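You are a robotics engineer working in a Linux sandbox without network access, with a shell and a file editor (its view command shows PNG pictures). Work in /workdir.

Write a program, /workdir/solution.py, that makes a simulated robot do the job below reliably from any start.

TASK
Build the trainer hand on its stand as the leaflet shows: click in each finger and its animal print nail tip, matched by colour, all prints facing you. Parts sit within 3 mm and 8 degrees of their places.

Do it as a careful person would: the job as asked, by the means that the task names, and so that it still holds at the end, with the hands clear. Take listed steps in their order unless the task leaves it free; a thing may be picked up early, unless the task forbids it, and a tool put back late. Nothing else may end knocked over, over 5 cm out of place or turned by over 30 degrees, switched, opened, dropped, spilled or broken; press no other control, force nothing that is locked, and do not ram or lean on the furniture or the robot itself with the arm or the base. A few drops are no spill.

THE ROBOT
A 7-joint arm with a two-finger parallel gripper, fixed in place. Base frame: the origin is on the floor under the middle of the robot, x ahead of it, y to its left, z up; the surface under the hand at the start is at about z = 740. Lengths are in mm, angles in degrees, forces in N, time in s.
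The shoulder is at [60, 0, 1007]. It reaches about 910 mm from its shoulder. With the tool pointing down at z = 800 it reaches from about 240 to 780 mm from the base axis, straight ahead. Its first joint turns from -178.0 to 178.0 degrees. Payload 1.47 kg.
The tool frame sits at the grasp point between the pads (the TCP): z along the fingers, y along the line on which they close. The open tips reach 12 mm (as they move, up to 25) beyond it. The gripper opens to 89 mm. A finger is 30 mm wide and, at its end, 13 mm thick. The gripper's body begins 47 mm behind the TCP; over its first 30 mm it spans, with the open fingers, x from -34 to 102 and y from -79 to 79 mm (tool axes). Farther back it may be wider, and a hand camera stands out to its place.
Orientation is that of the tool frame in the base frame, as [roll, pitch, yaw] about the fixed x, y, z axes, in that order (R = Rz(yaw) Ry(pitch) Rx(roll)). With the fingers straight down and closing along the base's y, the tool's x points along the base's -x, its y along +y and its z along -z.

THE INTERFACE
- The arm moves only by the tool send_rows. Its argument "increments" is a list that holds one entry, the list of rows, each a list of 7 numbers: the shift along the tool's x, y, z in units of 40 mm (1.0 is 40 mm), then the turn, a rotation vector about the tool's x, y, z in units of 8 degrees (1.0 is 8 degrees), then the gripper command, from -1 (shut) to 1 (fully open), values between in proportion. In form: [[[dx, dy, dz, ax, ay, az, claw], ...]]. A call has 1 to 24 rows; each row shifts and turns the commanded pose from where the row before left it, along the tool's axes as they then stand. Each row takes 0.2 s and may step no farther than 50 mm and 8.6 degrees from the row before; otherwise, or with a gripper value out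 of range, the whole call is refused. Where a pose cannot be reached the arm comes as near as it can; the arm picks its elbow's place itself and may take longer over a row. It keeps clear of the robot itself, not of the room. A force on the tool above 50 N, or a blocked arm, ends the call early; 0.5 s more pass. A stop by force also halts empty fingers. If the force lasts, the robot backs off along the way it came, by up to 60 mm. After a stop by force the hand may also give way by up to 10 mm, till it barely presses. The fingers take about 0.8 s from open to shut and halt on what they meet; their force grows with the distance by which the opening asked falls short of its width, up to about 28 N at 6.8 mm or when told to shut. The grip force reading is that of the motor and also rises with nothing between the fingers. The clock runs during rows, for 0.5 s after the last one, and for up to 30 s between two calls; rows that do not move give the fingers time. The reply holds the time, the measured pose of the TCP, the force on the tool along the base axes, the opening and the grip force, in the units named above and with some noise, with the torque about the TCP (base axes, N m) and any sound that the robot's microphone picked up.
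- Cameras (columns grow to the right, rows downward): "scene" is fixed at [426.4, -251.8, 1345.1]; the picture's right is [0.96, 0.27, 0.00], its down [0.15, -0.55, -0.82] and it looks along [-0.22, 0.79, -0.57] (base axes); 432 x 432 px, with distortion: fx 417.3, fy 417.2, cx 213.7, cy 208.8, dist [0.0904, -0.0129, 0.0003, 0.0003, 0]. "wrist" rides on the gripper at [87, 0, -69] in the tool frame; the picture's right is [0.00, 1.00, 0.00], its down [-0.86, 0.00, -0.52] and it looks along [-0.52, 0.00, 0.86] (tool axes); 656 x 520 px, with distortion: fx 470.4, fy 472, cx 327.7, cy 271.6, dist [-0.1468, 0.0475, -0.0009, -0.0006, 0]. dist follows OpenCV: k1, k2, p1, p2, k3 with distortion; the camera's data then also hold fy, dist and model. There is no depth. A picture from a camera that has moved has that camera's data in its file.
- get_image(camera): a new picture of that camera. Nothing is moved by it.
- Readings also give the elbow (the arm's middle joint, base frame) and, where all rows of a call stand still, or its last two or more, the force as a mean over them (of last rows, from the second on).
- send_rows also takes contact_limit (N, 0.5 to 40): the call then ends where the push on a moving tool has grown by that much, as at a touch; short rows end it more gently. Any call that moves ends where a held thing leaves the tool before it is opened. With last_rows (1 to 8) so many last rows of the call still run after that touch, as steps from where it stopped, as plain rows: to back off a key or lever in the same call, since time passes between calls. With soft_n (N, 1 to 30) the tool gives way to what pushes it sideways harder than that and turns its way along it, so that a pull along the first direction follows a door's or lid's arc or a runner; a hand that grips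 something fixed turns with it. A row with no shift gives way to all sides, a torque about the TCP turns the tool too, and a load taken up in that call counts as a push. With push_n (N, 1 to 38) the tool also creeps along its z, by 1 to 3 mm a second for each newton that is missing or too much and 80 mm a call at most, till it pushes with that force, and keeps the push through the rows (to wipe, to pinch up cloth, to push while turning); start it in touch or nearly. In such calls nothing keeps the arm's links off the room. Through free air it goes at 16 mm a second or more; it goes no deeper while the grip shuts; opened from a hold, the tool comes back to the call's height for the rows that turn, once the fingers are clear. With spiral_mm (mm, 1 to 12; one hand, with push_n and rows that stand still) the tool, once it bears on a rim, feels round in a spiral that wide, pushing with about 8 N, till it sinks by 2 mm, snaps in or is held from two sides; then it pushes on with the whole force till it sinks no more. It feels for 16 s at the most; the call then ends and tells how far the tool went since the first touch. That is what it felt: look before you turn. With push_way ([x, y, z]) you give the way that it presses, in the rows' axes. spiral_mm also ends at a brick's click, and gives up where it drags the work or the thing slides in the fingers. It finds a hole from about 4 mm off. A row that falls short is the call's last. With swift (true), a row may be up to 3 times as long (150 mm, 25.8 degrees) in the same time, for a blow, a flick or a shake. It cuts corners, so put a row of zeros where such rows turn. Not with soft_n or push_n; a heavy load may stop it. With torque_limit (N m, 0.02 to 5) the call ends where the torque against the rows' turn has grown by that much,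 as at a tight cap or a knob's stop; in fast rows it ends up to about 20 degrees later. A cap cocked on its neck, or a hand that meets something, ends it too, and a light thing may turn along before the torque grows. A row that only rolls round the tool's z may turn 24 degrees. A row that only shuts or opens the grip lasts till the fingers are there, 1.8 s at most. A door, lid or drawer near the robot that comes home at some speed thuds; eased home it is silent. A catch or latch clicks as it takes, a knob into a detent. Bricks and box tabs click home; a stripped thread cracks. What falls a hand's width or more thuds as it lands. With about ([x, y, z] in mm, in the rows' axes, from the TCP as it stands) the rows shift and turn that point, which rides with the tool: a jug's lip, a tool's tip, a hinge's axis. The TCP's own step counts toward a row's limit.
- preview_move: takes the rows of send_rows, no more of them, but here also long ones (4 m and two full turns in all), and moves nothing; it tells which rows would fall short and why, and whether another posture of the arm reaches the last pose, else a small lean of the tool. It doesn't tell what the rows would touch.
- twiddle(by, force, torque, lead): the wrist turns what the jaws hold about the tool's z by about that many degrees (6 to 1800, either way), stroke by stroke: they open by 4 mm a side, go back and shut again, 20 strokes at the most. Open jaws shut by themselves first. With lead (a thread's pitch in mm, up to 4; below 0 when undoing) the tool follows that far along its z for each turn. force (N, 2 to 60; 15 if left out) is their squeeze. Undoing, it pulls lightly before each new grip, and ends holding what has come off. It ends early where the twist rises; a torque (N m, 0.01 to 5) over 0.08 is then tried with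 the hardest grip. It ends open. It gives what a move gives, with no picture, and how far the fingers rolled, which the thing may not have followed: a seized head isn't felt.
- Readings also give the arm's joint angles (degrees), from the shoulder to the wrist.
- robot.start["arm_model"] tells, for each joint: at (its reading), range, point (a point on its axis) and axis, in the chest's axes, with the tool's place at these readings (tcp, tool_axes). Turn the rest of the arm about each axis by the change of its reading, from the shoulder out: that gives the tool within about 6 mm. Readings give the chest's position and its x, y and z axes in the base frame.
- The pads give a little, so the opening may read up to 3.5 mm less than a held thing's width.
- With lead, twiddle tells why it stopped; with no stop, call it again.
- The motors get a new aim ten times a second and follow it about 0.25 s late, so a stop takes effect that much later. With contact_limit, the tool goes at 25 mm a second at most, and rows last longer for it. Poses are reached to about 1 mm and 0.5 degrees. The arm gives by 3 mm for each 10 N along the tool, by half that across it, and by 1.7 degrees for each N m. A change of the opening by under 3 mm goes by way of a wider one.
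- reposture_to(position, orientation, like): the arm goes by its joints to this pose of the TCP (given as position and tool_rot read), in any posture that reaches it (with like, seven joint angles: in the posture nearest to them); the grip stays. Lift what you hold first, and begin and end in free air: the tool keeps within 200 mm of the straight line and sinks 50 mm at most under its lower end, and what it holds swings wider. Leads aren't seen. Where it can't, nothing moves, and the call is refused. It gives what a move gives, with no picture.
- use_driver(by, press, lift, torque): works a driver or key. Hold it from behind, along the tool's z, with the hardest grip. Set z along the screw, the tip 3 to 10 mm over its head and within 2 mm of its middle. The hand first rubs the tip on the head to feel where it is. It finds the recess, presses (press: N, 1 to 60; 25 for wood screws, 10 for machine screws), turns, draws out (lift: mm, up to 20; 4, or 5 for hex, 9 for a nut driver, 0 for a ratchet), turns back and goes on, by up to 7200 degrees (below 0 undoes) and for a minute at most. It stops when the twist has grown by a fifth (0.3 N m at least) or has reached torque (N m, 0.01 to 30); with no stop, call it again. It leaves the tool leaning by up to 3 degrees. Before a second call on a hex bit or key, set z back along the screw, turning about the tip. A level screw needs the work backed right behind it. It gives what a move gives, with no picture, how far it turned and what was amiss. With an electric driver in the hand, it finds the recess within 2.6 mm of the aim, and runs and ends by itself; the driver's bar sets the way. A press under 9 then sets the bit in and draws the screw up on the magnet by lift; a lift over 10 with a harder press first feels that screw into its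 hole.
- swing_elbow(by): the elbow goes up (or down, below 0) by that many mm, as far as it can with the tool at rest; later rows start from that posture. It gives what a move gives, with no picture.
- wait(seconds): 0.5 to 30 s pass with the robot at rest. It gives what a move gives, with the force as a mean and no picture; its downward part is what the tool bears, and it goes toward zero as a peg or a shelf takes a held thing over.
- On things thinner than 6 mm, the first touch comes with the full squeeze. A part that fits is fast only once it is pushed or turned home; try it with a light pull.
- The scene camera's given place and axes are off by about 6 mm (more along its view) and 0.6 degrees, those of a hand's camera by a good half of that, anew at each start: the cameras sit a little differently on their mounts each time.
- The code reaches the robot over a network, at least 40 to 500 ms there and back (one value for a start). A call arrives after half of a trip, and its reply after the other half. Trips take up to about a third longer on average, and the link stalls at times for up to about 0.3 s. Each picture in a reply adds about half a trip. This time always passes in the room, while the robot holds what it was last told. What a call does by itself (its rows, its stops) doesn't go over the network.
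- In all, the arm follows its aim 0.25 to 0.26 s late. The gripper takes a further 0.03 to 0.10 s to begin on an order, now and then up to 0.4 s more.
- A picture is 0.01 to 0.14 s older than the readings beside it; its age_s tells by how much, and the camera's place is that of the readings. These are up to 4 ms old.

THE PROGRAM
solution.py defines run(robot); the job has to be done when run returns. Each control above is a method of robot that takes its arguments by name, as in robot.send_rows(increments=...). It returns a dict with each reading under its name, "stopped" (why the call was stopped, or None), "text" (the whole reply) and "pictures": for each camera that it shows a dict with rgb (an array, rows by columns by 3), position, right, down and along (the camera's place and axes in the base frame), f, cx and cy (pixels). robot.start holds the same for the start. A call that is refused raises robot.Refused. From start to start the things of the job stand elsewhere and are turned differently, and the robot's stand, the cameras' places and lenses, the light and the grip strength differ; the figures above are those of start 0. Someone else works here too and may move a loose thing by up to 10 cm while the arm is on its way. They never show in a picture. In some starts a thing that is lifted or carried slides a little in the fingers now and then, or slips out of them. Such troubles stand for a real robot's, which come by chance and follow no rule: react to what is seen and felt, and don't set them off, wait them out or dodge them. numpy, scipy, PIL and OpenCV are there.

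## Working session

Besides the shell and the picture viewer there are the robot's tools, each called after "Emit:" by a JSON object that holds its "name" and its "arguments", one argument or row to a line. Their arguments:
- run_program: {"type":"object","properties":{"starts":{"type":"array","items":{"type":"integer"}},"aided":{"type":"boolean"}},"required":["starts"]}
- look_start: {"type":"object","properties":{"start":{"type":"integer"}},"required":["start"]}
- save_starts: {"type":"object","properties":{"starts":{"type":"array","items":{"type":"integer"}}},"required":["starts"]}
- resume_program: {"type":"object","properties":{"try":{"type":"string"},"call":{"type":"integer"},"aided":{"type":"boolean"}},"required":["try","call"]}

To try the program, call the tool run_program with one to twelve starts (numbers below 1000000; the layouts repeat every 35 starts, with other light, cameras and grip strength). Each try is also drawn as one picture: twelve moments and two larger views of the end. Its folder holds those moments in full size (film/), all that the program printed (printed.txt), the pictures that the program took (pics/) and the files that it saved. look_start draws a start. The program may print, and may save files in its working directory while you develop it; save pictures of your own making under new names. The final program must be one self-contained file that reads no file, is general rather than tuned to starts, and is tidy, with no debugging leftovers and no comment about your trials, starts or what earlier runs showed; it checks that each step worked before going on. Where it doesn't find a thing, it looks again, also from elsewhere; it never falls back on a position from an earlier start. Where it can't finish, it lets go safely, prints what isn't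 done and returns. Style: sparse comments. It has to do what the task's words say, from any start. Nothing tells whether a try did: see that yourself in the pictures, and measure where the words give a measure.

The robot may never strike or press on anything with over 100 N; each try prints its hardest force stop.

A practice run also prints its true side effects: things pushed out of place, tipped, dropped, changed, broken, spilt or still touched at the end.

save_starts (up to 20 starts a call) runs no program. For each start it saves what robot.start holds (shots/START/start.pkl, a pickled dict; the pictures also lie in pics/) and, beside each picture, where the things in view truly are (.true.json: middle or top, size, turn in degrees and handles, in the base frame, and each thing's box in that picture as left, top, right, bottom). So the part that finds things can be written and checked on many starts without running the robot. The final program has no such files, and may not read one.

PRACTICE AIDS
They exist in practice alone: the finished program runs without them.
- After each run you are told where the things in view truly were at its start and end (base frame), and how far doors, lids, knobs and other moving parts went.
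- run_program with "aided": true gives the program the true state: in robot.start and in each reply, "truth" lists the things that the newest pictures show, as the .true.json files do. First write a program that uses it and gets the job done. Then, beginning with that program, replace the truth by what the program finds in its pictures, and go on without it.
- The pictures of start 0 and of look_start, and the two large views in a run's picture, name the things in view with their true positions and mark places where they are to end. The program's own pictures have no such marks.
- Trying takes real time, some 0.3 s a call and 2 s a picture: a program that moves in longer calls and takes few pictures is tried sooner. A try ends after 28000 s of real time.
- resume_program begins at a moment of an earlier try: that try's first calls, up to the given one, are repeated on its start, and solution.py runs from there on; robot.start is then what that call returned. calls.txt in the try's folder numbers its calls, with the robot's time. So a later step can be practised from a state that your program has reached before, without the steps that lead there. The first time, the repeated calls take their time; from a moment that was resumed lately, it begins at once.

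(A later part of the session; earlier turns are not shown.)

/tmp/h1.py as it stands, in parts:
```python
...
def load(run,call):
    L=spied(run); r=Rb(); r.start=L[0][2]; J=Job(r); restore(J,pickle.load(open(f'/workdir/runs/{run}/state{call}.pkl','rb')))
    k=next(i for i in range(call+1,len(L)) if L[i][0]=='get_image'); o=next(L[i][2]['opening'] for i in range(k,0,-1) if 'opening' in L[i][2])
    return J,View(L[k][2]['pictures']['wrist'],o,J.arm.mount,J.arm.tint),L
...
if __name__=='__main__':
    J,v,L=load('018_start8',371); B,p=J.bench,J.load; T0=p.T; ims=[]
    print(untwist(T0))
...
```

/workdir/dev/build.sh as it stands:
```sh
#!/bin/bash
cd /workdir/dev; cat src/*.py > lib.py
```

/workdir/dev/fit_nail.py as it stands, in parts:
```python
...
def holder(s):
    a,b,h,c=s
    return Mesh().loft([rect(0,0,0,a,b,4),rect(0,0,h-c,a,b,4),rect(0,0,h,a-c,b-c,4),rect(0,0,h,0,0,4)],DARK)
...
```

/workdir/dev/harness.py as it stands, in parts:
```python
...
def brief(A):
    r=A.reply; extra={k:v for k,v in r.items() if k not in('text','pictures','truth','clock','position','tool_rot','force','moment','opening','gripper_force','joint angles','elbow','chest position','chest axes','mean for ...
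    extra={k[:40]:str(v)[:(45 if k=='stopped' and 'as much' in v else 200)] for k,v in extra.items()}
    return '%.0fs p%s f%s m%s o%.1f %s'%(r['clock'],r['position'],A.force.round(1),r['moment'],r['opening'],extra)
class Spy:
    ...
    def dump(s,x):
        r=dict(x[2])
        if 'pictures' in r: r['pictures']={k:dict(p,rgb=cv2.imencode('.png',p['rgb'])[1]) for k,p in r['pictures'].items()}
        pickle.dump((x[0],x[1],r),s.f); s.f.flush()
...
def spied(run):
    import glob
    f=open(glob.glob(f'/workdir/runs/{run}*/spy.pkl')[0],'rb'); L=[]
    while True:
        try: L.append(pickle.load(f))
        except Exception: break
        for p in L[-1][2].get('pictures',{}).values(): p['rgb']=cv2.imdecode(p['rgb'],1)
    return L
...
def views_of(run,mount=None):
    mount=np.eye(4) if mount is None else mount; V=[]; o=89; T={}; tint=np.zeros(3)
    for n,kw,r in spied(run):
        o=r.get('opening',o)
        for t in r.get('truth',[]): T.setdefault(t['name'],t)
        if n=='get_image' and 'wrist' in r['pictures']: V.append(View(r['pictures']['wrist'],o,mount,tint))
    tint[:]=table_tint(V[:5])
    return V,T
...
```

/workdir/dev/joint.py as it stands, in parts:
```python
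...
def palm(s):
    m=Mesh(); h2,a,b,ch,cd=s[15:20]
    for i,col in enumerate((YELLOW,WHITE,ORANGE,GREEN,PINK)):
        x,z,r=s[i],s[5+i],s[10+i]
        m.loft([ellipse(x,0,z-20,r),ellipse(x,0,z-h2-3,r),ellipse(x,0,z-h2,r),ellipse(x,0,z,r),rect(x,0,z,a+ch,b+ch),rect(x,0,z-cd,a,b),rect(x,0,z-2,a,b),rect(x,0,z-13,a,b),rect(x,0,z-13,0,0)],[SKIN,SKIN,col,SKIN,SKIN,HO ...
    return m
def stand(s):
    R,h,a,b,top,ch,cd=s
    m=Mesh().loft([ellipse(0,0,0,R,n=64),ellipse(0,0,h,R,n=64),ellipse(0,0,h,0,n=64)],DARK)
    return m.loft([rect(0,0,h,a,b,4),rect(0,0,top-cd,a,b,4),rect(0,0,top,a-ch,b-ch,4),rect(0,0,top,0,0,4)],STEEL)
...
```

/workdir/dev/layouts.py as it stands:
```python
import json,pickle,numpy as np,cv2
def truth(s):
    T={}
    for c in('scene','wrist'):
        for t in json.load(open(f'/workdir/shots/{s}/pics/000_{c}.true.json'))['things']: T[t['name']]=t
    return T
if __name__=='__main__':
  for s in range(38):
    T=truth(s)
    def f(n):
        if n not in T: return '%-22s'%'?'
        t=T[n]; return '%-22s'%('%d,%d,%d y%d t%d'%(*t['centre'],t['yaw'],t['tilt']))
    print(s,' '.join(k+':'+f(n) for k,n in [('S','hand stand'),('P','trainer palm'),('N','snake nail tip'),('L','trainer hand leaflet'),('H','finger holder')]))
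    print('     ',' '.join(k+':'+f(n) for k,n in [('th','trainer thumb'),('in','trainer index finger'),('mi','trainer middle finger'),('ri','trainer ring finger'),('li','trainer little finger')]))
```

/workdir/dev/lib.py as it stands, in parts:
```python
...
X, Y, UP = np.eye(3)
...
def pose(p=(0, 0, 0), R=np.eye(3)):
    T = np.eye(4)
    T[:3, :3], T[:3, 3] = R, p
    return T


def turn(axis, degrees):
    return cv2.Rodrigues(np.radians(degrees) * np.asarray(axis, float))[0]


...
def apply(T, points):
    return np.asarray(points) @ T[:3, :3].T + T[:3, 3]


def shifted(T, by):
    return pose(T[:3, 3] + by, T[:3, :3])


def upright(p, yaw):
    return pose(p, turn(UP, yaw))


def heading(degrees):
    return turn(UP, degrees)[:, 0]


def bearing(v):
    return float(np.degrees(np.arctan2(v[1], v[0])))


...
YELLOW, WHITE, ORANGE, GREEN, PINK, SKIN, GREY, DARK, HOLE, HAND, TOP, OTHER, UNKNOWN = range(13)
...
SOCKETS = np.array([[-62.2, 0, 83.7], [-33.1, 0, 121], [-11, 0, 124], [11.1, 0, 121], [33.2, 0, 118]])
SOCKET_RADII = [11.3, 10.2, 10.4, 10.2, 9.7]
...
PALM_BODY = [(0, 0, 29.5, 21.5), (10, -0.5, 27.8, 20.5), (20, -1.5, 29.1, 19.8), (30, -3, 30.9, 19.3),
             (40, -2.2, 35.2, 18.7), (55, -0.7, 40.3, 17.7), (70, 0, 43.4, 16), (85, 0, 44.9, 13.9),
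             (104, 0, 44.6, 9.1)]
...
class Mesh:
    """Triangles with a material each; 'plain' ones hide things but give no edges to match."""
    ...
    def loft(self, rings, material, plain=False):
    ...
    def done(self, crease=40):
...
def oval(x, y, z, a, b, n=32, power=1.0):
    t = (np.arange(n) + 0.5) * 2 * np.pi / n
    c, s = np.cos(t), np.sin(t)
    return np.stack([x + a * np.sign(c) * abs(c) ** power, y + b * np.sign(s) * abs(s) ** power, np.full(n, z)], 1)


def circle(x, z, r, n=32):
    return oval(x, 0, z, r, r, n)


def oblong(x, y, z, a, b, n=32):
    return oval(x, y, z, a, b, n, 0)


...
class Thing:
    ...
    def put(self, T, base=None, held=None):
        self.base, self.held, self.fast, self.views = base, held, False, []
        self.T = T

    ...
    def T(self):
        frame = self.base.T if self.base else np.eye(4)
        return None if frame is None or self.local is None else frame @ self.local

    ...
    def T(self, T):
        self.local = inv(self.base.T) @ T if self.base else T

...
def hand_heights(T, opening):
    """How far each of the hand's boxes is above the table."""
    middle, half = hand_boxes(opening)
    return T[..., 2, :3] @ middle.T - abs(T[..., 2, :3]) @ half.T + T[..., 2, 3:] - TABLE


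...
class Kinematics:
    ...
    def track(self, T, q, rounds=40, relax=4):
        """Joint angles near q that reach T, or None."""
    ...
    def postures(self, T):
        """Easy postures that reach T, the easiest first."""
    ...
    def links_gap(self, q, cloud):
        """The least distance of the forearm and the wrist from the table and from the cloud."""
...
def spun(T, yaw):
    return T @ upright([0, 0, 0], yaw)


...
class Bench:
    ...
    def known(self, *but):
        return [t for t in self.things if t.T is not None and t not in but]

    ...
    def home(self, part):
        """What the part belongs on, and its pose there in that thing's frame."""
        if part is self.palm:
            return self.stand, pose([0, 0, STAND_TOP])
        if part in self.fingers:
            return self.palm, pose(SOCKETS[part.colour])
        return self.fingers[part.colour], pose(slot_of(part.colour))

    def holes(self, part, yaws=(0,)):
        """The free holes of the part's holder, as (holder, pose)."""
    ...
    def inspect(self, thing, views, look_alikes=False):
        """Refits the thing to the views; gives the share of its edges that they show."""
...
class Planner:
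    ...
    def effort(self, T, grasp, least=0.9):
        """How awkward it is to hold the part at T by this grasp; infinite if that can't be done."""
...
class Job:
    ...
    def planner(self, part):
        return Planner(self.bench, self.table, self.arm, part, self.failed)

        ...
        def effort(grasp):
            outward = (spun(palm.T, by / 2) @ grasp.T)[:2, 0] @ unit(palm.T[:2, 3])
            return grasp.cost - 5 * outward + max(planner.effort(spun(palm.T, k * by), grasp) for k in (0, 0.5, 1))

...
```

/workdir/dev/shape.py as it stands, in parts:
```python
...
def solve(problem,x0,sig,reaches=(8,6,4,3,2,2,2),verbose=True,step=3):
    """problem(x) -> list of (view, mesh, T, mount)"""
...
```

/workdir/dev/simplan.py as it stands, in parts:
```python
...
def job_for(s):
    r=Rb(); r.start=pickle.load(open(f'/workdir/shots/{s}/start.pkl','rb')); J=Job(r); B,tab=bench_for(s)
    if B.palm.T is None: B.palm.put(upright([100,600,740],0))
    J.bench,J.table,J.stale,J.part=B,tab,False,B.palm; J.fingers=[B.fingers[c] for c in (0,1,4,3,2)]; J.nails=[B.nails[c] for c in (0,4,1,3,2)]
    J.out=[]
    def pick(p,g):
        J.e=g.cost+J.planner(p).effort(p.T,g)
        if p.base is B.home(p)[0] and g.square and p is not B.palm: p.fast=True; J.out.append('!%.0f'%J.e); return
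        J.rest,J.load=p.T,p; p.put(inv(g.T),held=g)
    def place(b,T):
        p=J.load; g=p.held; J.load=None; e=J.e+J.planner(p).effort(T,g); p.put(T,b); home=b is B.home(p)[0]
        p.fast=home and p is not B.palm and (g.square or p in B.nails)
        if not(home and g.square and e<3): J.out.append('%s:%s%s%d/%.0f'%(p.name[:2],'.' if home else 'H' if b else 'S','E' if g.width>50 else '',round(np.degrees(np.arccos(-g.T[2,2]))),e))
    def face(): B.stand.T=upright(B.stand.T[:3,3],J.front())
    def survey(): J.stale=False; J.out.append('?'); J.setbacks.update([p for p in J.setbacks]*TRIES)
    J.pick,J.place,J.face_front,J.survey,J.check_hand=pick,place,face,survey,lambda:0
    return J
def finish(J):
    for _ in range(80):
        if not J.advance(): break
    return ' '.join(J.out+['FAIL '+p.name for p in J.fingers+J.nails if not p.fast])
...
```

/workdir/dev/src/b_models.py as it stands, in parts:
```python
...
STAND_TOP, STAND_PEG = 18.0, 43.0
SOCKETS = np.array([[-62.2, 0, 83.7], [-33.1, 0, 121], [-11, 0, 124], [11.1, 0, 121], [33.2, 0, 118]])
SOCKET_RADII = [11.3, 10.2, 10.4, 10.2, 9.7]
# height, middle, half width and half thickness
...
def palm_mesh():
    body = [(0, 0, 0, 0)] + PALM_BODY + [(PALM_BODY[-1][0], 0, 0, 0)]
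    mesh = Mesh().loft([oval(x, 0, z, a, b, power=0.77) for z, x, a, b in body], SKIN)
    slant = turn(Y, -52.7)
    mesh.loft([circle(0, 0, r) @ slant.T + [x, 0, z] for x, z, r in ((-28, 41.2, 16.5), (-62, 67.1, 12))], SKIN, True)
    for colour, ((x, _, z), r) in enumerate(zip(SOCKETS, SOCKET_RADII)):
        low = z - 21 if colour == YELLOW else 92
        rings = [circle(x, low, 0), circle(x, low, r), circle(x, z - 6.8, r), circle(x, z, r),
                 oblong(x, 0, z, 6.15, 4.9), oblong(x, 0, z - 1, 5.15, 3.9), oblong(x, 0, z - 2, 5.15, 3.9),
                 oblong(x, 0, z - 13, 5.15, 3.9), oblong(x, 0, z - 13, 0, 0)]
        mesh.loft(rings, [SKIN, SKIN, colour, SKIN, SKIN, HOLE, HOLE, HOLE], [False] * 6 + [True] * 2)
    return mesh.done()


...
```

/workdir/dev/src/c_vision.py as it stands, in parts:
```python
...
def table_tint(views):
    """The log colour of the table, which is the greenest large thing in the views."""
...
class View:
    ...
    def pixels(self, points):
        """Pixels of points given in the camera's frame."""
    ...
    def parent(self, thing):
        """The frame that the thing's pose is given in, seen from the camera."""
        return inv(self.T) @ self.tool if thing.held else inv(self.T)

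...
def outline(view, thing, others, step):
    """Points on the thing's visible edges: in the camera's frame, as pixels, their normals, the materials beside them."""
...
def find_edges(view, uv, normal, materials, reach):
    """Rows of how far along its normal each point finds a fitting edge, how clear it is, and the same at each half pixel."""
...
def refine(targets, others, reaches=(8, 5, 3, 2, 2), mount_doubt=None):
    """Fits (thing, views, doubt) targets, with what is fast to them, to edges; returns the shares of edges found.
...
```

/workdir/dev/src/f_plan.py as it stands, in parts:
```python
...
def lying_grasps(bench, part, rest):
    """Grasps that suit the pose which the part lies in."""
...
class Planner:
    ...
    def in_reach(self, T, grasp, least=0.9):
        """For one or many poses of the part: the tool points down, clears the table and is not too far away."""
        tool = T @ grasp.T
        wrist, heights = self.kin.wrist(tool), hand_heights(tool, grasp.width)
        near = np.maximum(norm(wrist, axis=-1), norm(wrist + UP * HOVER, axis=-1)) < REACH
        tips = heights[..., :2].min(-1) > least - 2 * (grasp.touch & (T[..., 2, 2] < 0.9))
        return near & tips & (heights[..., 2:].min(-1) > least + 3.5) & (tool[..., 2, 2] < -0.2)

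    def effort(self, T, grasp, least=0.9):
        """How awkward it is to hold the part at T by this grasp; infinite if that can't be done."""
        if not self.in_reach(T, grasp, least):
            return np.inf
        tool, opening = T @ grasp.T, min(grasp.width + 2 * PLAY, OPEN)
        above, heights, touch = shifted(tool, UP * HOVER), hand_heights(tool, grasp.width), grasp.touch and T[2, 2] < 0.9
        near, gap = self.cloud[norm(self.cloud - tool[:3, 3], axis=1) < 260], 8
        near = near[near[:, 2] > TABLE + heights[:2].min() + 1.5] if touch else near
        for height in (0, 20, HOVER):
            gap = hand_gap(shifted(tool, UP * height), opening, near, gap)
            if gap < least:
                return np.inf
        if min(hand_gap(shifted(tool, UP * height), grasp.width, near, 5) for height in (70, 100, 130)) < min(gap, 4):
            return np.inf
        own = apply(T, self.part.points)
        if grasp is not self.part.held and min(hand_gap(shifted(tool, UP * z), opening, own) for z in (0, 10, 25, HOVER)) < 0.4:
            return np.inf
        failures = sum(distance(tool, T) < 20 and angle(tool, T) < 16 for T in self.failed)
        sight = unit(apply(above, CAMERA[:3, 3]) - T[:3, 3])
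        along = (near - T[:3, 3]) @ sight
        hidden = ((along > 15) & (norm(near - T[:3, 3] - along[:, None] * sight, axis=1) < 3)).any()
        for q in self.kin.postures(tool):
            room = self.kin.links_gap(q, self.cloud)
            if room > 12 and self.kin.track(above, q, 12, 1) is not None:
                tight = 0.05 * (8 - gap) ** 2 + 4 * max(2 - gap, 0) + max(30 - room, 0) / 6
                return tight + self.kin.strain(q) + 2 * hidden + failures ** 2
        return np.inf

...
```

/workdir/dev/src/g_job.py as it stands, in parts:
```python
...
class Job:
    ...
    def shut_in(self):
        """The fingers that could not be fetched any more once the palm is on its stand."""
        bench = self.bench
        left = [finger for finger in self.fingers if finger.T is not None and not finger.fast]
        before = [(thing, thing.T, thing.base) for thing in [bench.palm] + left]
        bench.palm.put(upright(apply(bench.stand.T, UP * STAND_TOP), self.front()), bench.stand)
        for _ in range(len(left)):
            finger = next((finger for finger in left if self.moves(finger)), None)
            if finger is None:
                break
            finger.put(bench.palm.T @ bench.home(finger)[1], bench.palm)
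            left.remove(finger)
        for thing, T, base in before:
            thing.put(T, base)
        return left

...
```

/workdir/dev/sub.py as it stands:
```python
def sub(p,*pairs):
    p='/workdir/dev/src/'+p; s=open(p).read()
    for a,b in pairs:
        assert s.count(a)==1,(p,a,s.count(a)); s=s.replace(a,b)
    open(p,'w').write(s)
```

View /tmp/m.jpg

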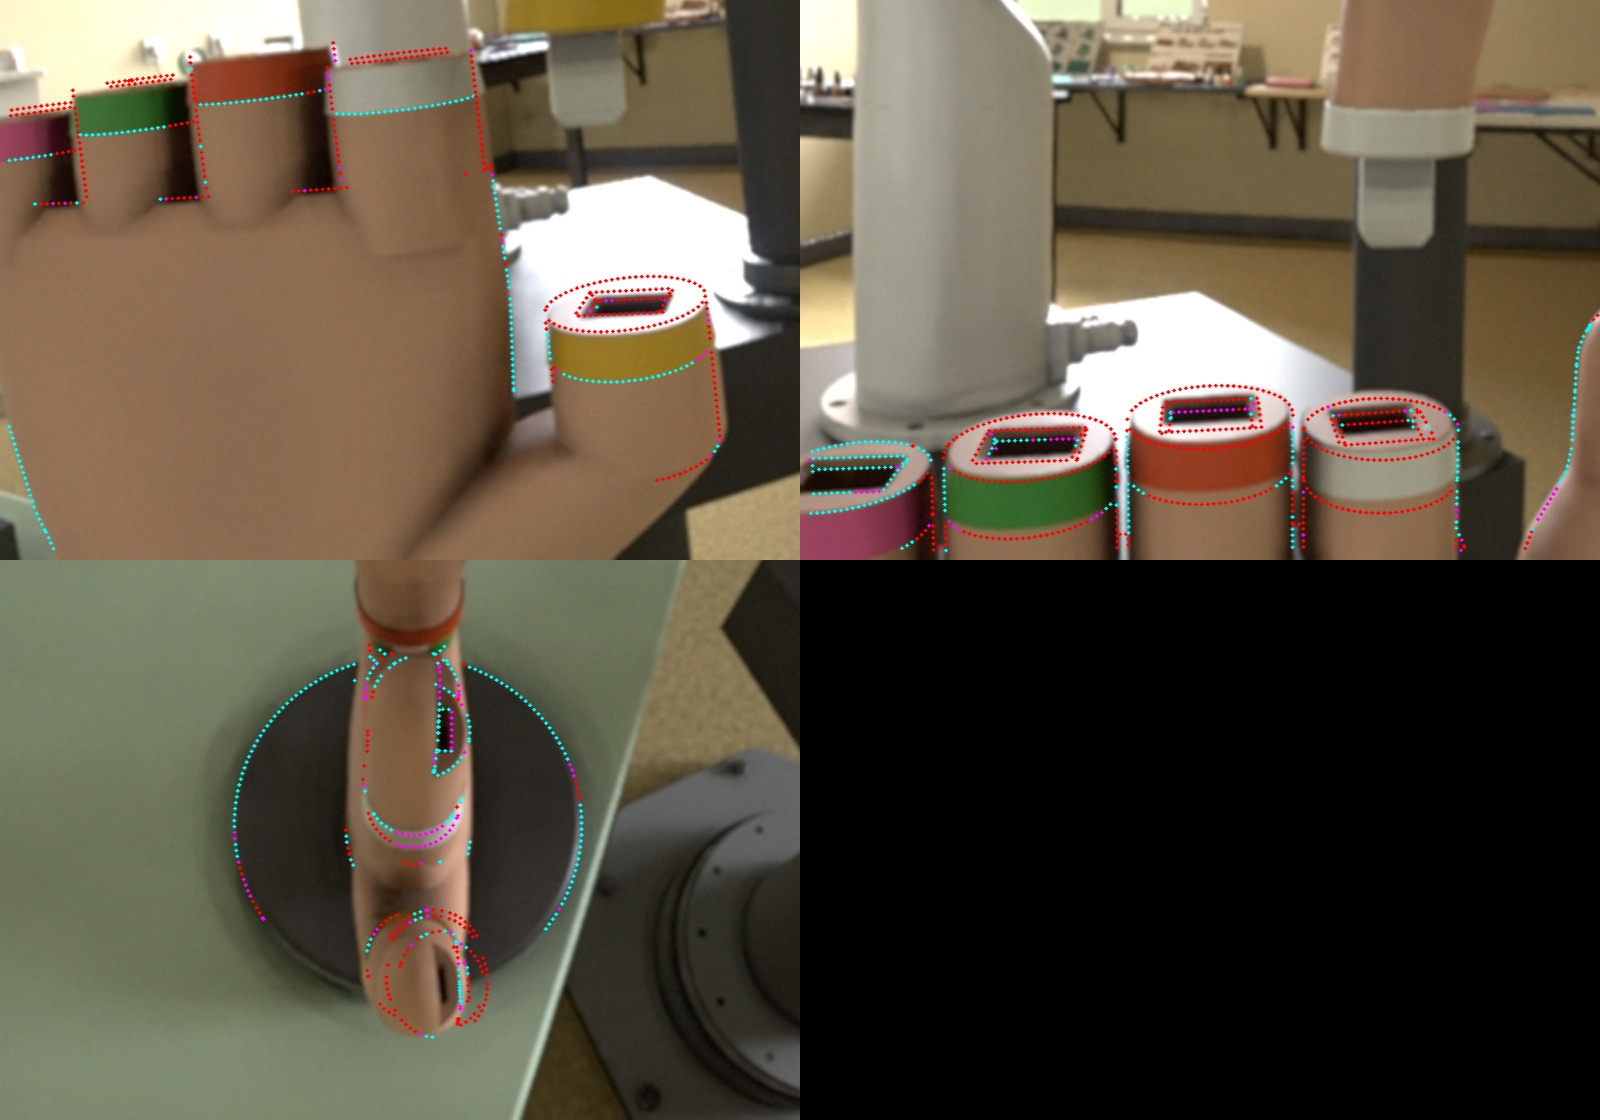

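```bash
cd /workdir/dev; cat > /tmp/t4.py <<'P'
from harness import *
import h1,lib,re
# joint fit of socket parameters over recorded views of the palm on its stand
views=[]
for run in ('019_start101','019_start76','019_start74','019_start99','019_start78','018_start14','018_start5','018_start8'):
    L=spied(run); h1.spied=lambda r:L
    tint=table_tint([type('V',(),dict(rgb=r['pictures']['wrist']['rgb'])) for n,k,r in L if n=='get_image'][:5]); k=0
    for l in open(f'/workdir/runs/{run}/out.txt'):
        m=re.match(r'PLACE (thumb|\w+ finger) palm @\d+s call (\d+)',l)
        if m and k<6:
            try: J,v,_=h1.load(run,int(m.group(2)))
            except Exception as e: continue
            B=J.bench; v.tint=tint
            if B.palm.T is None or B.stand.T is None or sum(f.fast for f in B.fingers)>2: continue
            B.palm.put(upright([*B.palm.T[:2,3],758],bearing(B.palm.T[:,0]))); k+=1
            for f in B.fingers:
                if f.fast: f.local=B.home(f)[1]
            views.append((run,int(m.group(2)),B,v))
pickle.dump(views,open('/tmp/pv.pkl','wb')); print(len(views))
P
/tmp/py /tmp/t4.py
cat > /tmp/t5.py <<'P'
from harness import *
views=pickle.load(open('/tmp/pv.pkl','rb'))
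def mesh_of(p):
    S,R,ring,hole=p[:10].reshape(5,2),p[10:15],p[15],p[16:18]
    body = [(0, 0, 0, 0)] + PALM_BODY + [(PALM_BODY[-1][0], 0, 0, 0)]
    mesh = Mesh().loft([oval(x, 0, z, a, b, power=0.77) for z, x, a, b in body], SKIN)
    slant = turn(Y, -52.7)
    mesh.loft([circle(0, 0, r) @ slant.T + [x, 0, z] for x, z, r in ((-28, 41.2, 16.5), (-62, 67.1, 12))], SKIN, True)
    for colour, ((x, z), r) in enumerate(zip(S, R)):
        low = z - 21 if colour == YELLOW else 92
        a,b=hole; c=p[18]
        rings = [circle(x, low, 0), circle(x, low, r), circle(x, z - ring, r), circle(x, z, r),
                 oblong(x, 0, z, a+c, b+c), oblong(x, 0, z - 1, a,b), oblong(x, 0, z - 2, a,b),
                 oblong(x, 0, z - 13, a,b), oblong(x, 0, z - 13, 0, 0)]
        mesh.loft(rings, [SKIN, SKIN, colour, SKIN, SKIN, HOLE, HOLE, HOLE], [False] * 6 + [True] * 2)
    return mesh.done()
p=np.r_[SOCKETS[:,[0,2]].ravel(),SOCKET_RADII,6.0,5.15,3.9,1.0]; p0=p.copy(); p0[15]=6.4
for it in range(5):
    M=mesh_of(p); D=np.array([(mesh_of(p+.01*e).V-M.V)*100 for e in np.eye(len(p))]); tree=cKDTree(M.V[np.unique(M.edges)]); ids=np.unique(M.edges)
    H=np.diag(np.full(len(p),4.)); b=-(p-p0)*4; shares=[]
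    for run,call,B,v in views:
        t=B.palm; t.mesh=M; t.T=upright(t.T[:3,3],bearing(t.T[:,0]))
        d=np.array([3,3,.7,.4,.4,4]); T0=t.T; fits=[]
        for r in ([(10,6,3,2),(40,6,3,2)] if it<2 else [(3,2)]):
            t.T=T0; fits.append((refine([(t,[v],d)],[o for o in B.known() if not o.fast or 1],r)[0],t.T))
        s,t.T=max(fits,key=lambda f:f[0]); shares.append(s)
        P,uv,n,m=outline(v,t,B.known(),3)
        if len(P)<20: continue
        r=find_edges(v,uv,n,m,3.5); o,w=r[:,0],r[:,1]; w=.3*w/(1+(o/1.5)**2)**2
        g=np.stack([((v.pixels(P+.01*e)-uv)*n).sum(1)*100 for e in np.eye(3)],1); C=v.parent(t)@t.T
        loc=apply(inv(C),P); k=ids[tree.query(loc)[1]]; gl=g@C[:3,:3]
        Jp=np.einsum('pnk,nk->np',D[:,k],gl); Jx=np.c_[gl,np.radians(np.cross(loc-M.middle,gl))]
        A=Jx.T@(Jx*w[:,None])+np.diag(d**-2.); Bm=Jp.T@(Jx*w[:,None])
        H+=Jp.T@(Jp*w[:,None])-Bm@np.linalg.solve(A,Bm.T); b+=Jp.T@(w*o)-Bm@np.linalg.solve(A,Jx.T@(w*o))
    p=p+np.linalg.solve(H,b); print(np.mean(shares).round(3),np.min(shares).round(2),p.round(2),flush=True)
print(np.round(shares,2))
P
/tmp/py /tmp/t5.py
```

```text
36
0.586 0.36 [-62.3   83.7  -33.13 120.98 -11.   123.99  11.13 121.    33.26 118.    11.45  10.3   10.42  10.23   9.74   6.23   5.09   3.81   0.98]
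0.607 0.36 [-62.35  83.72 -33.17 120.98 -11.   124.    11.15 121.    33.31 118.    11.53  10.38  10.45  10.25   9.79   6.31   5.07   3.78   0.97]
0.612 0.35 [-62.39  83.74 -33.2  120.99 -11.01 124.01  11.15 121.01  33.35 118.01  11.58  10.46  10.48  10.27   9.83   6.34   5.07   3.77   0.96]
0.615 0.35 [-62.4   83.75 -33.22 121.   -11.01 124.01  11.17 121.01  33.39 118.01  11.6   10.53  10.5   10.3    9.86   6.34   5.07   3.78   0.94]
0.616 0.36 [-62.41  83.74 -33.23 121.   -11.01 124.01  11.18 121.01  33.42 118.01  11.62  10.58  10.51  10.32   9.88   6.34   5.08   3.79   0.94]
[0.38 0.42 0.42 0.48 0.46 0.36 0.6  0.64 0.66 0.64 0.77 0.72 0.74 0.72 0.76 0.76 0.79 0.57 0.52 0.6  0.67 0.7  0.73 0.69 0.62 0.71 0.73 0.61 0.62 0.71 0.59 0.66 0.64 0.65 0.45 0.37]
```

```bash
cd /workdir/dev; cat > /tmp/e3.py <<'P'
from sub import sub
sub('b_models.py',
('[[-62.2, 0, 83.7], [-33.1, 0, 121], [-11, 0, 124], [11.1, 0, 121], [33.2, 0, 118]]','[[-62.4, 0, 83.7], [-33.2, 0, 121], [-11, 0, 124], [11.2, 0, 121], [33.4, 0, 118]]'),
('[11.3, 10.2, 10.4, 10.2, 9.7]','[11.6, 10.6, 10.5, 10.3, 9.9]'),
('z - 6.8, r','z - 6.2, r'),
('''oblong(x, 0, z, 6.15, 4.9), oblong(x, 0, z - 1, 5.15, 3.9), oblong(x, 0, z - 2, 5.15, 3.9),
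                 oblong(x, 0, z - 13, 5.15, 3.9),''','''oblong(x, 0, z, 6.05, 4.75), oblong(x, 0, z - 1, 5.1, 3.8), oblong(x, 0, z - 2, 5.1, 3.8),
                 oblong(x, 0, z - 13, 5.1, 3.8),'''))
P
/tmp/py /tmp/e3.py; ./build.sh; cat > /tmp/t6.py <<'P'
from harness import *
views=pickle.load(open('/tmp/pv.pkl','rb')); M=palm_mesh(); rng=np.random.default_rng(0)
ims=[]; S=[]; E=[]; W=[]
for run,call,B,v in views[:6]+views[6::3]:
    B.palm.mesh=M; B.stand.put(B.palm.T@pose(-UP*18),B.palm); B.stand.fast=True
    for f in B.fingers:
        if f.fast: f.local=B.home(f)[1]
    S.append(B.inspect(B.palm,[v])); T1=B.palm.T; e=[]
    for k in range(4):
        B.palm.T=shifted(spun(T1,rng.uniform(-7,7)),np.r_[rng.uniform(-3,3,2),0]); s2=B.inspect(B.palm,[v])
        e.append(norm(apply(B.palm.T,SOCKETS)-apply(T1,SOCKETS),axis=1).max())
    B.palm.T=shifted(T1,heading(rng.uniform(0,360))*25); W.append(B.inspect(B.palm,[v])); E.append(e)
    if len(ims)<6:
        pal=np.array([[255,255,0],[255,255,255],[255,128,0],[0,200,0],[255,0,200],[210,150,120],[128,128,128],[50,50,50],[0,0,0],[0,0,0],[120,160,120],[0,0,255],[0,0,0]],np.uint8)
        ims.append(pal[v.labels][::-1,::-1,::-1][200:,:530])
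print(np.round(S,2)); print(np.round(W,2)); print(np.round(E,1).T)
cv2.imwrite('/tmp/m.jpg',np.vstack([np.hstack(ims[:3]),np.hstack(ims[3:])]))
P
/tmp/py /tmp/t6.py
```

```text
[0.4  0.43 0.43 0.48 0.46 0.59 0.62 0.67 0.75 0.75 0.53 0.7  0.69 0.61 0.61 0.68]
[0.06 0.09 0.06 0.14 0.05 0.05 0.26 0.18 0.15 0.08 0.07 0.02 0.14 0.04 0.08 0.08]
[[0.  0.5 0.1 0.3 0.2 0.1 0.1 0.4 0.2 0.1 0.  0.2 0.2 0.1 0.  0.3]
 [0.  0.5 0.2 0.3 0.3 0.1 0.1 0.4 0.2 0.2 0.  0.2 0.2 0.1 0.  0.3]
 [2.4 0.5 0.1 0.2 0.2 0.1 0.1 0.4 0.2 0.2 0.  0.1 0.2 0.1 0.  0.3]
 [2.4 0.5 0.1 0.2 0.3 0.1 0.1 0.4 0.2 0.2 0.  0.2 0.2 0.1 0.  0.3]]
```

```bash
cd /workdir/dev; cat /tmp/sp.sh; sed -i "s/J.bench,J.table,J.stale,J.part=B,tab,False,B.palm;/J.bench,J.table,J.stale,J.part=B,tab,False,B.palm; J.arm.tint=np.zeros(3);/; s/p.put(T,b); home=b is B.home(p)\[0\]/p.put(T,b); home=b is B.home(p)[0]; B.join()/; s/def face(): B.stand.T=upright(B.stand.T\[:3,3\],J.front())/def face(): B.palm.T=upright(B.palm.T[:3,3],J.front())/" simplan.py; time bash /tmp/sp.sh
```

```text
(/tmp/py simplan.py $(seq 0 17) > /tmp/o1.txt 2>&1 & /tmp/py simplan.py $(seq 18 34) > /tmp/o2.txt 2>&1; wait); cat /tmp/o1.txt /tmp/o2.txt
0 th:.47/4 !0 in:S93/0 in:.43/1 !0 li:.48/0 !0 12s
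1 th:S97/0 th:.47/2 !0 in:S92/0 in:.48/0 !0 li:.50/1 !0 13s
2 th:S106/0 th:H33/3 in:S94/0 in:H33/1 li:S114/0 li:.28/1 !0 mi:.30/4 !2 17s
3 th:S56/0 th:.40/2 !0 in:S94/0 in:.40/0 !0 li:S91/0 li:.47/1 !0 13s
4 mi:H15/2 th:S64/3 th:H37/1 in:S105/0 in:H35/1 li:S86/4 ? FAIL little finger FAIL cheetah nail tip 23s
5 th:S97/0 th:.47/2 !0 li:SE90/10 li:.58/0 !0 15s
6 th:.15/10 in:SE94/6 in:H39/1 20s
7 th:S95/0 th:.41/3 !0 in:.41/1 !0 li:S116/1 li:.42/0 !0 20s
8 th:.36/3 !0 in:S125/1 in:.55/0 !0 li:S82/0 li:.61/0 !0 19s
9 th:.53/4 !0 in:SE93/4 in:.55/0 !0 li:S93/0 li:.61/0 !0 15s
10 th:S129/1 th:.47/2 !0 in:S117/1 in:.55/0 !0 li:.61/0 !0 15s
11 th:S85/0 th:.39/2 !0 in:S125/1 in:.39/1 !0 li:.42/1 !0 22s
12 th:.67/3 !0 in:S69/1 in:.61/0 !0 li:S127/2 li:.60/0 !0 21s
13 th:S129/1 th:.47/2 !0 in:S69/0 in:.61/0 !0 li:SE91/5 li:.61/0 !0 21s
14 th:.43/3 !0 li:.43/1 !0 12s
15 li:SE98/4 in:S129/1 in:H30/1 li:.31/0 !0 th:S130/0 th:H45/1 31s
16 th:S95/0 th:H41/1 in:S91/0 in:H37/1 in:.30/4 !0 li:S103/1 li:.27/0 !0 32s
17 th:.47/2 !0 in:S125/1 in:.61/0 !0 li:SE90/3 li:.59/0 !0 ze:.12/3 13s
18 in:S117/1 in:H39/1 li:S82/0 li:.29/0 !0 th:S97/0 th:H39/2 24s
19 th:.47/2 !0 in:S125/0 in:.49/0 !0 li:SE92/3 li:.49/1 !0 14s
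20 th:S128/0 th:.38/2 !0 in:S117/1 in:.39/0 !0 li:S74/1 li:.43/0 !0 14s
21 th:S129/0 th:.43/2 !0 in:SE92/5 in:.39/0 !0 li:S105/1 li:.43/0 !0 16s
22 th:S76/1 th:.47/2 !0 in:S105/0 in:.55/0 !0 li:.61/1 !0 13s
23 th:S118/1 th:.36/2 !0 in:SE94/3 in:.32/0 !0 li:S103/6 li:.35/0 !0 19s
24 th:S131/0 th:.46/2 !0 in:SE91/14 in:.43/0 !0 li:S60/1 li:.43/0 !0 21s
25 th:S129/0 th:.47/2 !0 in:SE94/3 in:.43/0 !0 li:S82/1 li:.49/0 !0 20s
26 th:.50/7 !0 in:.59/0 !0 li:.67/2 !0 14s
27 th:S129/0 th:.47/2 !0 in:S125/0 in:.43/0 !0 li:S93/0 li:.43/0 !0 15s
28 th:S108/1 th:.36/2 !0 in:S93/0 in:.32/0 !0 li:S93/0 li:.35/0 !0 25s
29 mi:H15/3 li:S59/6 in:S93/0 in:H29/1 li:.32/0 !0 mi:.30/4 th:S97/1 th:H39/3 !2 45s
30 pa:.15/3 th:.61/1 !0 in:.69/1 !0 li:.66/2 !0 13s
31 th:.52/2 !0 in:SE92/7 in:.60/1 !0 li:.59/1 !0 le:.12/4 ch:.12/3 sn:.12/3 ti:.12/3 18s
32 th:S132/0 th:H46/1 in:S126/1 in:.33/0 !0 li:S95/1 li:.34/0 !0 25s
33 th:S129/0 th:.47/2 !0 in:.55/1 !0 li:.61/1 !0 12s
34 th:S66/1 th:.39/2 !0 in:SE94/3 in:.35/0 !0 11s
real	5m34.506s
user	10m43.851s
sys	0m1.267s
```

```bash
cd /workdir/dev; cat > /tmp/t7.py <<'P'
from simplan import *
J=job_for(4); om=J.moves
def moves(p,*a):
    r=om(p,*a)
    if p is J.bench.fingers[4] and J.bench.stand.fast: print(p.held and 'held',p.T[:3,3].round(),[('%s t%d w%.0f c%.1f'%(b.name if b else 'table',np.degrees(np.arccos(-g.T[2,2])),g.width,g.cost),T[:3,3].round(),round(J.planner(p).effort(T,g),1)) for g,b,T in r])
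    return r
J.moves=moves
print(finish(J)); B=J.bench
for t in B.things[:9]: print(t.name,t.T[:3,3].round(),round(bearing(t.T[:,0])),t.base and t.base.name)
P
/tmp/py /tmp/t7.py
```

```text
None [334. 723. 750.] []
None [334. 723. 750.] []
None [334. 723. 750.] [('table t85 w20 c0.3', array([126., 566., 753.]), np.float64(0.0)), ('finger holder t33 w18 c0.0', array([243., 709., 760.]), np.float64(2.8)), ('palm t15 w11 c1.5', array([292., 483., 876.]), np.float64(1.1))]
held [28. -2. 26.] [('table t85 w20 c0.3', array([126., 566., 753.]), np.float64(0.0)), ('finger holder t33 w18 c0.0', array([243., 709., 760.]), np.float64(2.8)), ('palm t15 w11 c1.5', array([292., 483., 876.]), np.float64(1.1))]
None [126. 566. 753.] []
mi:H15/2 th:S64/3 th:H37/1 in:S105/0 in:H35/1 li:S86/4 ? FAIL little finger FAIL cheetah nail tip
stand [265. 503. 740.] -36 palm
finger holder [309. 650. 740.] -42 None
tip holder [457. 363. 740.] -56 None
palm [265. 503. 758.] -36 None
thumb [215. 540. 841.] -36 palm
middle finger [256. 509. 882.] -36 palm
ring finger [274. 496. 879.] -36 palm
little finger [126. 566. 753.] -105 None
index finger [238. 522. 879.] -36 palm
```

```bash
cd /workdir/dev; cat > /tmp/e3.py <<'P'
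from sub import sub
sub('g_job.py',
('''        """The fingers that could not be fetched any more once the palm is on its stand."""''',
 '''        """The fingers that could not be fetched once the palm is on its stand, or only by way of their holder."""'''),
('''            finger = next((finger for finger in left if self.moves(finger)), None)
            if finger is None:
''','''            ways = ((finger, [base for _, base, _ in self.moves(finger)]) for finger in left)
            finger = next((finger for finger, way in ways if way and bench.finger_holder not in way), None)
            if finger is None:
'''),
)
P
/tmp/py /tmp/e3.py; ./build.sh; (/tmp/py simplan.py 2 4 6 15 > /tmp/o1.txt 2>&1 & /tmp/py simplan.py 16 18 29 32 > /tmp/o2.txt 2>&1; wait); cat /tmp/o1.txt /tmp/o2.txt
```

```text
2 th:S126/1 th:H40/1 in:H70/2 li:S114/0 li:.28/1 !0 mi:.30/4 !2 46s
4 mi:H15/2 th:S64/1 th:H37/6 in:S105/0 in:H32/1 li:S86/4 ? FAIL little finger FAIL cheetah nail tip 58s
6 in:SE94/6 in:H39/1 th:.15/10 28s
15 th:S122/1 th:H45/1 in:S117/1 in:H30/1 th:H0/0 li:SE98/4 li:.31/0 !0 51s
16 th:S95/0 th:H41/1 in:S68/1 in:H37/1 in:.30/4 !0 li:S103/1 li:.27/0 !0 51s
18 th:S97/0 th:H39/1 in:S117/0 in:H35/1 li:S82/0 li:.29/1 !0 44s
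29 th:H47/2 in:H69/2 mi:H15/3 li:S70/6 li:S55/0 li:.32/0 !0 mi:.30/4 !2 29s
32 th:S132/0 th:H46/1 in:S126/1 in:.33/0 !0 li:S95/1 li:.34/0 !0 22s
```

```bash
cd /workdir/dev; cat > /tmp/t7.py <<'P'
from simplan import *
J=job_for(4); om=J.moves; B=J.bench
def moves(p,*a):
    r=om(p,*a)
    if p is J.bench.fingers[4]: print('mounted' if B.stand.fast else 'dry' if B.palm.base else 'pre',p.held and 'held',p.T[:3,3].round(),p.T[2,:3].round(2),[('%s t%d w%.0f c%.1f'%(b.name if b else 'table',np.degrees(np.arccos(-g.T[2,2])),g.width,g.cost),T[:3,3].round(),round(J.planner(p).effort(T,g),1)) for g,b,T in r])
    return r
J.moves=moves
im=np.full((700,800,3),255,np.uint8)
def draw(P,c):
    for p in P: cv2.circle(im,(int(p[0]+100),int(900-p[1])),1,c,-1)
draw(J.table.xy[J.table.bare],(220,240,220)); draw(B.room,(200,200,200))
for t in B.known(): draw(t.cloud,[(0,220,255),(150,150,150),(0,120,255),(0,180,0),(200,0,255),(120,150,210),0,(40,40,40)][t.colour if t.colour is not None else t.main])
cv2.imwrite('/tmp/m.jpg',im)
print(finish(J))
P
/tmp/py /tmp/t7.py
```

```text
dry None [334. 723. 750.] [ 0.01  0.99 -0.13] [('table t73 w19 c0.3', array([134., 566., 753.]), np.float64(0.1)), ('finger holder t33 w18 c0.0', array([243., 709., 760.]), np.float64(0.2)), ('palm t15 w11 c1.5', array([292., 483., 876.]), np.float64(0.0))]
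dry None [334. 723. 750.] [ 0.01  0.99 -0.13] [('table t85 w20 c0.3', array([134., 566., 753.]), np.float64(0.0)), ('finger holder t33 w18 c0.0', array([243., 709., 760.]), np.float64(0.2)), ('palm t15 w11 c1.5', array([292., 483., 876.]), np.float64(1.1))]
dry None [334. 723. 750.] [ 0.01  0.99 -0.13] [('table t85 w20 c0.3', array([134., 566., 753.]), np.float64(0.0)), ('finger holder t33 w18 c0.0', array([243., 709., 760.]), np.float64(0.3)), ('palm t15 w11 c1.5', array([292., 483., 876.]), np.float64(1.1))]
dry None [334. 723. 750.] [ 0.01  0.99 -0.13] [('table t73 w19 c0.3', array([134., 566., 753.]), np.float64(0.1)), ('finger holder t33 w18 c0.0', array([276., 679., 760.]), np.float64(1.6)), ('palm t0 w11 c0.0', array([292., 483., 876.]), np.float64(0.0))]
dry None [334. 723. 750.] [ 0.01  0.99 -0.13] [('table t85 w20 c0.3', array([134., 566., 753.]), np.float64(0.0)), ('finger holder t33 w18 c0.0', array([276., 679., 760.]), np.float64(2.9)), ('palm t0 w11 c0.0', array([292., 483., 876.]), np.float64(0.6))]
dry None [334. 723. 750.] [ 0.01  0.99 -0.13] [('table t85 w20 c0.3', array([134., 566., 753.]), np.float64(0.0)), ('finger holder t33 w18 c0.0', array([243., 709., 760.]), np.float64(0.3)), ('palm t15 w11 c1.5', array([292., 483., 876.]), np.float64(1.1))]
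dry None [334. 723. 750.] [ 0.01  0.99 -0.13] [('table t73 w19 c0.3', array([134., 566., 753.]), np.float64(0.1)), ('finger holder t33 w18 c0.0', array([276., 679., 760.]), np.float64(1.6)), ('palm t0 w11 c0.0', array([292., 483., 876.]), np.float64(0.0))]
dry None [334. 723. 750.] [ 0.01  0.99 -0.13] [('table t85 w20 c0.3', array([134., 566., 753.]), np.float64(0.0)), ('finger holder t33 w18 c0.0', array([276., 679., 760.]), np.float64(2.9)), ('palm t0 w11 c0.0', array([292., 483., 876.]), np.float64(0.6))]
dry None [334. 723. 750.] [ 0.01  0.99 -0.13] [('table t85 w20 c0.3', array([134., 566., 753.]), np.float64(0.0)), ('finger holder t33 w18 c0.0', array([243., 709., 760.]), np.float64(0.3)), ('palm t15 w11 c1.5', array([292., 483., 876.]), np.float64(1.1))]
dry None [334. 723. 750.] [ 0.01  0.99 -0.13] [('table t73 w19 c0.3', array([126., 566., 753.]), np.float64(0.1)), ('finger holder t33 w18 c0.0', array([276., 679., 760.]), np.float64(2.1)), ('palm t0 w11 c0.0', array([292., 483., 876.]), np.float64(0.0))]
dry None [334. 723. 750.] [ 0.01  0.99 -0.13] [('table t85 w20 c0.3', array([126., 566., 753.]), np.float64(0.0)), ('finger holder t33 w18 c0.0', array([276., 679., 760.]), np.float64(2.9)), ('palm t0 w11 c0.0', array([292., 483., 876.]), np.float64(0.6))]
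dry None [334. 723. 750.] [ 0.01  0.99 -0.13] [('table t85 w20 c0.3', array([126., 566., 753.]), np.float64(0.0)), ('finger holder t33 w18 c0.0', array([243., 709., 760.]), np.float64(0.3)), ('palm t15 w11 c1.5', array([292., 483., 876.]), np.float64(1.1))]
dry None [334. 723. 750.] [ 0.01  0.99 -0.13] [('table t73 w19 c0.3', array([126., 566., 753.]), np.float64(0.1)), ('finger holder t33 w18 c0.0', array([276., 679., 760.]), np.float64(2.1)), ('palm t0 w11 c0.0', array([292., 483., 876.]), np.float64(0.0))]
dry None [334. 723. 750.] [ 0.01  0.99 -0.13] [('table t85 w20 c0.3', array([126., 566., 753.]), np.float64(0.0)), ('finger holder t33 w18 c0.0', array([276., 679., 760.]), np.float64(2.9)), ('palm t0 w11 c0.0', array([292., 483., 876.]), np.float64(0.6))]
dry None [334. 723. 750.] [ 0.01  0.99 -0.13] [('table t85 w20 c0.3', array([126., 566., 753.]), np.float64(0.0)), ('finger holder t33 w18 c0.0', array([243., 709., 760.]), np.float64(0.3)), ('palm t15 w11 c1.5', array([292., 483., 876.]), np.float64(1.1))]
dry None [334. 723. 750.] [ 0.01  0.99 -0.13] []
dry None [334. 723. 750.] [ 0.01  0.99 -0.13] []
dry None [334. 723. 750.] [ 0.01  0.99 -0.13] [('table t85 w20 c0.3', array([126., 566., 753.]), np.float64(0.0)), ('finger holder t33 w18 c0.0', array([243., 709., 760.]), np.float64(2.8)), ('palm t15 w11 c1.5', array([292., 483., 876.]), np.float64(1.1))]
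pre None [334. 723. 750.] [ 0.01  0.99 -0.13] []
pre None [334. 723. 750.] [ 0.01  0.99 -0.13] []
pre None [334. 723. 750.] [ 0.01  0.99 -0.13] []
pre None [334. 723. 750.] [ 0.01  0.99 -0.13] []
pre None [334. 723. 750.] [ 0.01  0.99 -0.13] []
mounted None [334. 723. 750.] [ 0.01  0.99 -0.13] []
mounted None [334. 723. 750.] [ 0.01  0.99 -0.13] []
mounted None [334. 723. 750.] [ 0.01  0.99 -0.13] [('table t85 w20 c0.3', array([126., 566., 753.]), np.float64(0.0)), ('finger holder t33 w18 c0.0', array([243., 709., 760.]), np.float64(2.8)), ('palm t15 w11 c1.5', array([292., 483., 876.]), np.float64(1.1))]
mounted held [28. -2. 26.] [-0.05 -1.   -0.08] [('table t85 w20 c0.3', array([126., 566., 753.]), np.float64(0.0)), ('finger holder t33 w18 c0.0', array([243., 709., 760.]), np.float64(2.8)), ('palm t15 w11 c1.5', array([292., 483., 876.]), np.float64(1.1))]
mounted None [126. 566. 753.] [ 0.01  0.99 -0.13] []
mi:H15/2 th:S64/1 th:H37/6 in:S105/0 in:H32/1 li:S86/4 ? FAIL little finger FAIL cheetah nail tip
```

View /tmp/m.jpg

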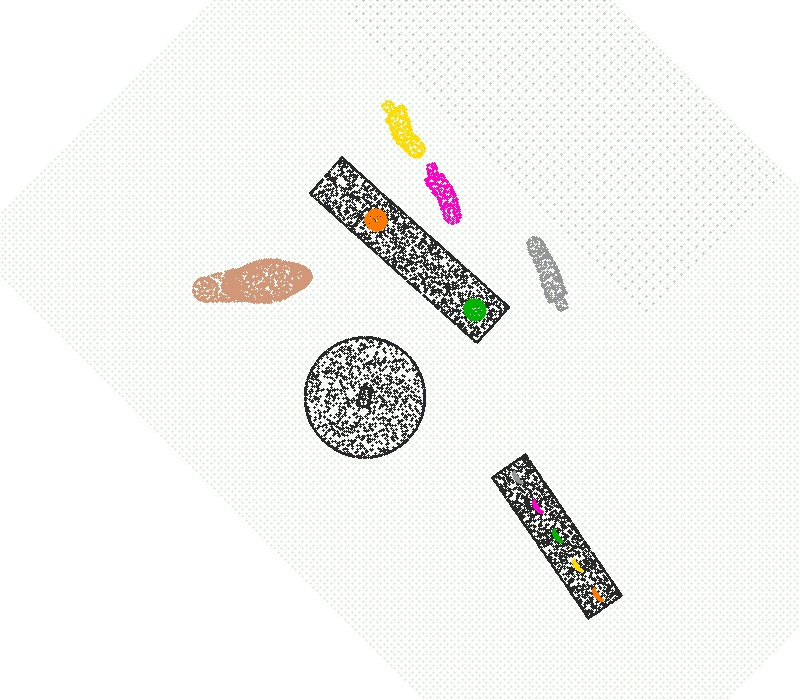

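```bash
cd /workdir/dev; cat > /tmp/e3.py <<'P'
from sub import sub
sub('f_plan.py',
('(heights[..., 2:].min(-1) > least + 3.5)','(heights[..., 2:].min(-1) > least + 1.6)'),
('''            if room > 12 and self.kin.track(above, q, 12, 1) is not None:
                tight = 0.05 * (8 - gap) ** 2 + 4 * max(2 - gap, 0) + max(30 - room, 0) / 6
''','''            if room > 9 and self.kin.track(above, q, 12, 1) is not None:
                tight = 0.05 * (8 - gap) ** 2 + np.maximum([2 - gap, 5.5 - heights[2:].min(), 24 - room], 0) @ [4, 2, 0.4]
'''))
P
/tmp/py /tmp/e3.py; ./build.sh; cat > /tmp/t7.py <<'P'
from simplan import *
J=job_for(4); B=J.bench
print(finish(J)); p=B.fingers[4]
if not p.fast:
  P=J.planner(p); print(apply(p.T,p.mesh.V)[:,2].min())
  for g in lying_grasps(B,p,p.T)[:16]:
    t=p.T@g.T; q=J.arm.kin.postures(t)
    print(round(np.degrees(np.arccos(-g.T[2,2]))),hand_heights(t,g.width).round(1)[[0,2,4,6,7,8,9,10]],'%.1f'%P.effort(p.T,g),[round(J.arm.kin.links_gap(x,P.cloud)) for x in q],[round(P.effort(T,g),1) for _,T in B.holes(p,(0,180))])
P
/tmp/py /tmp/t7.py
```

```text
mi:H15/2 th:S64/1 th:H37/6 in:S105/0 in:H32/1 li:S53/5 li:H33/5
```

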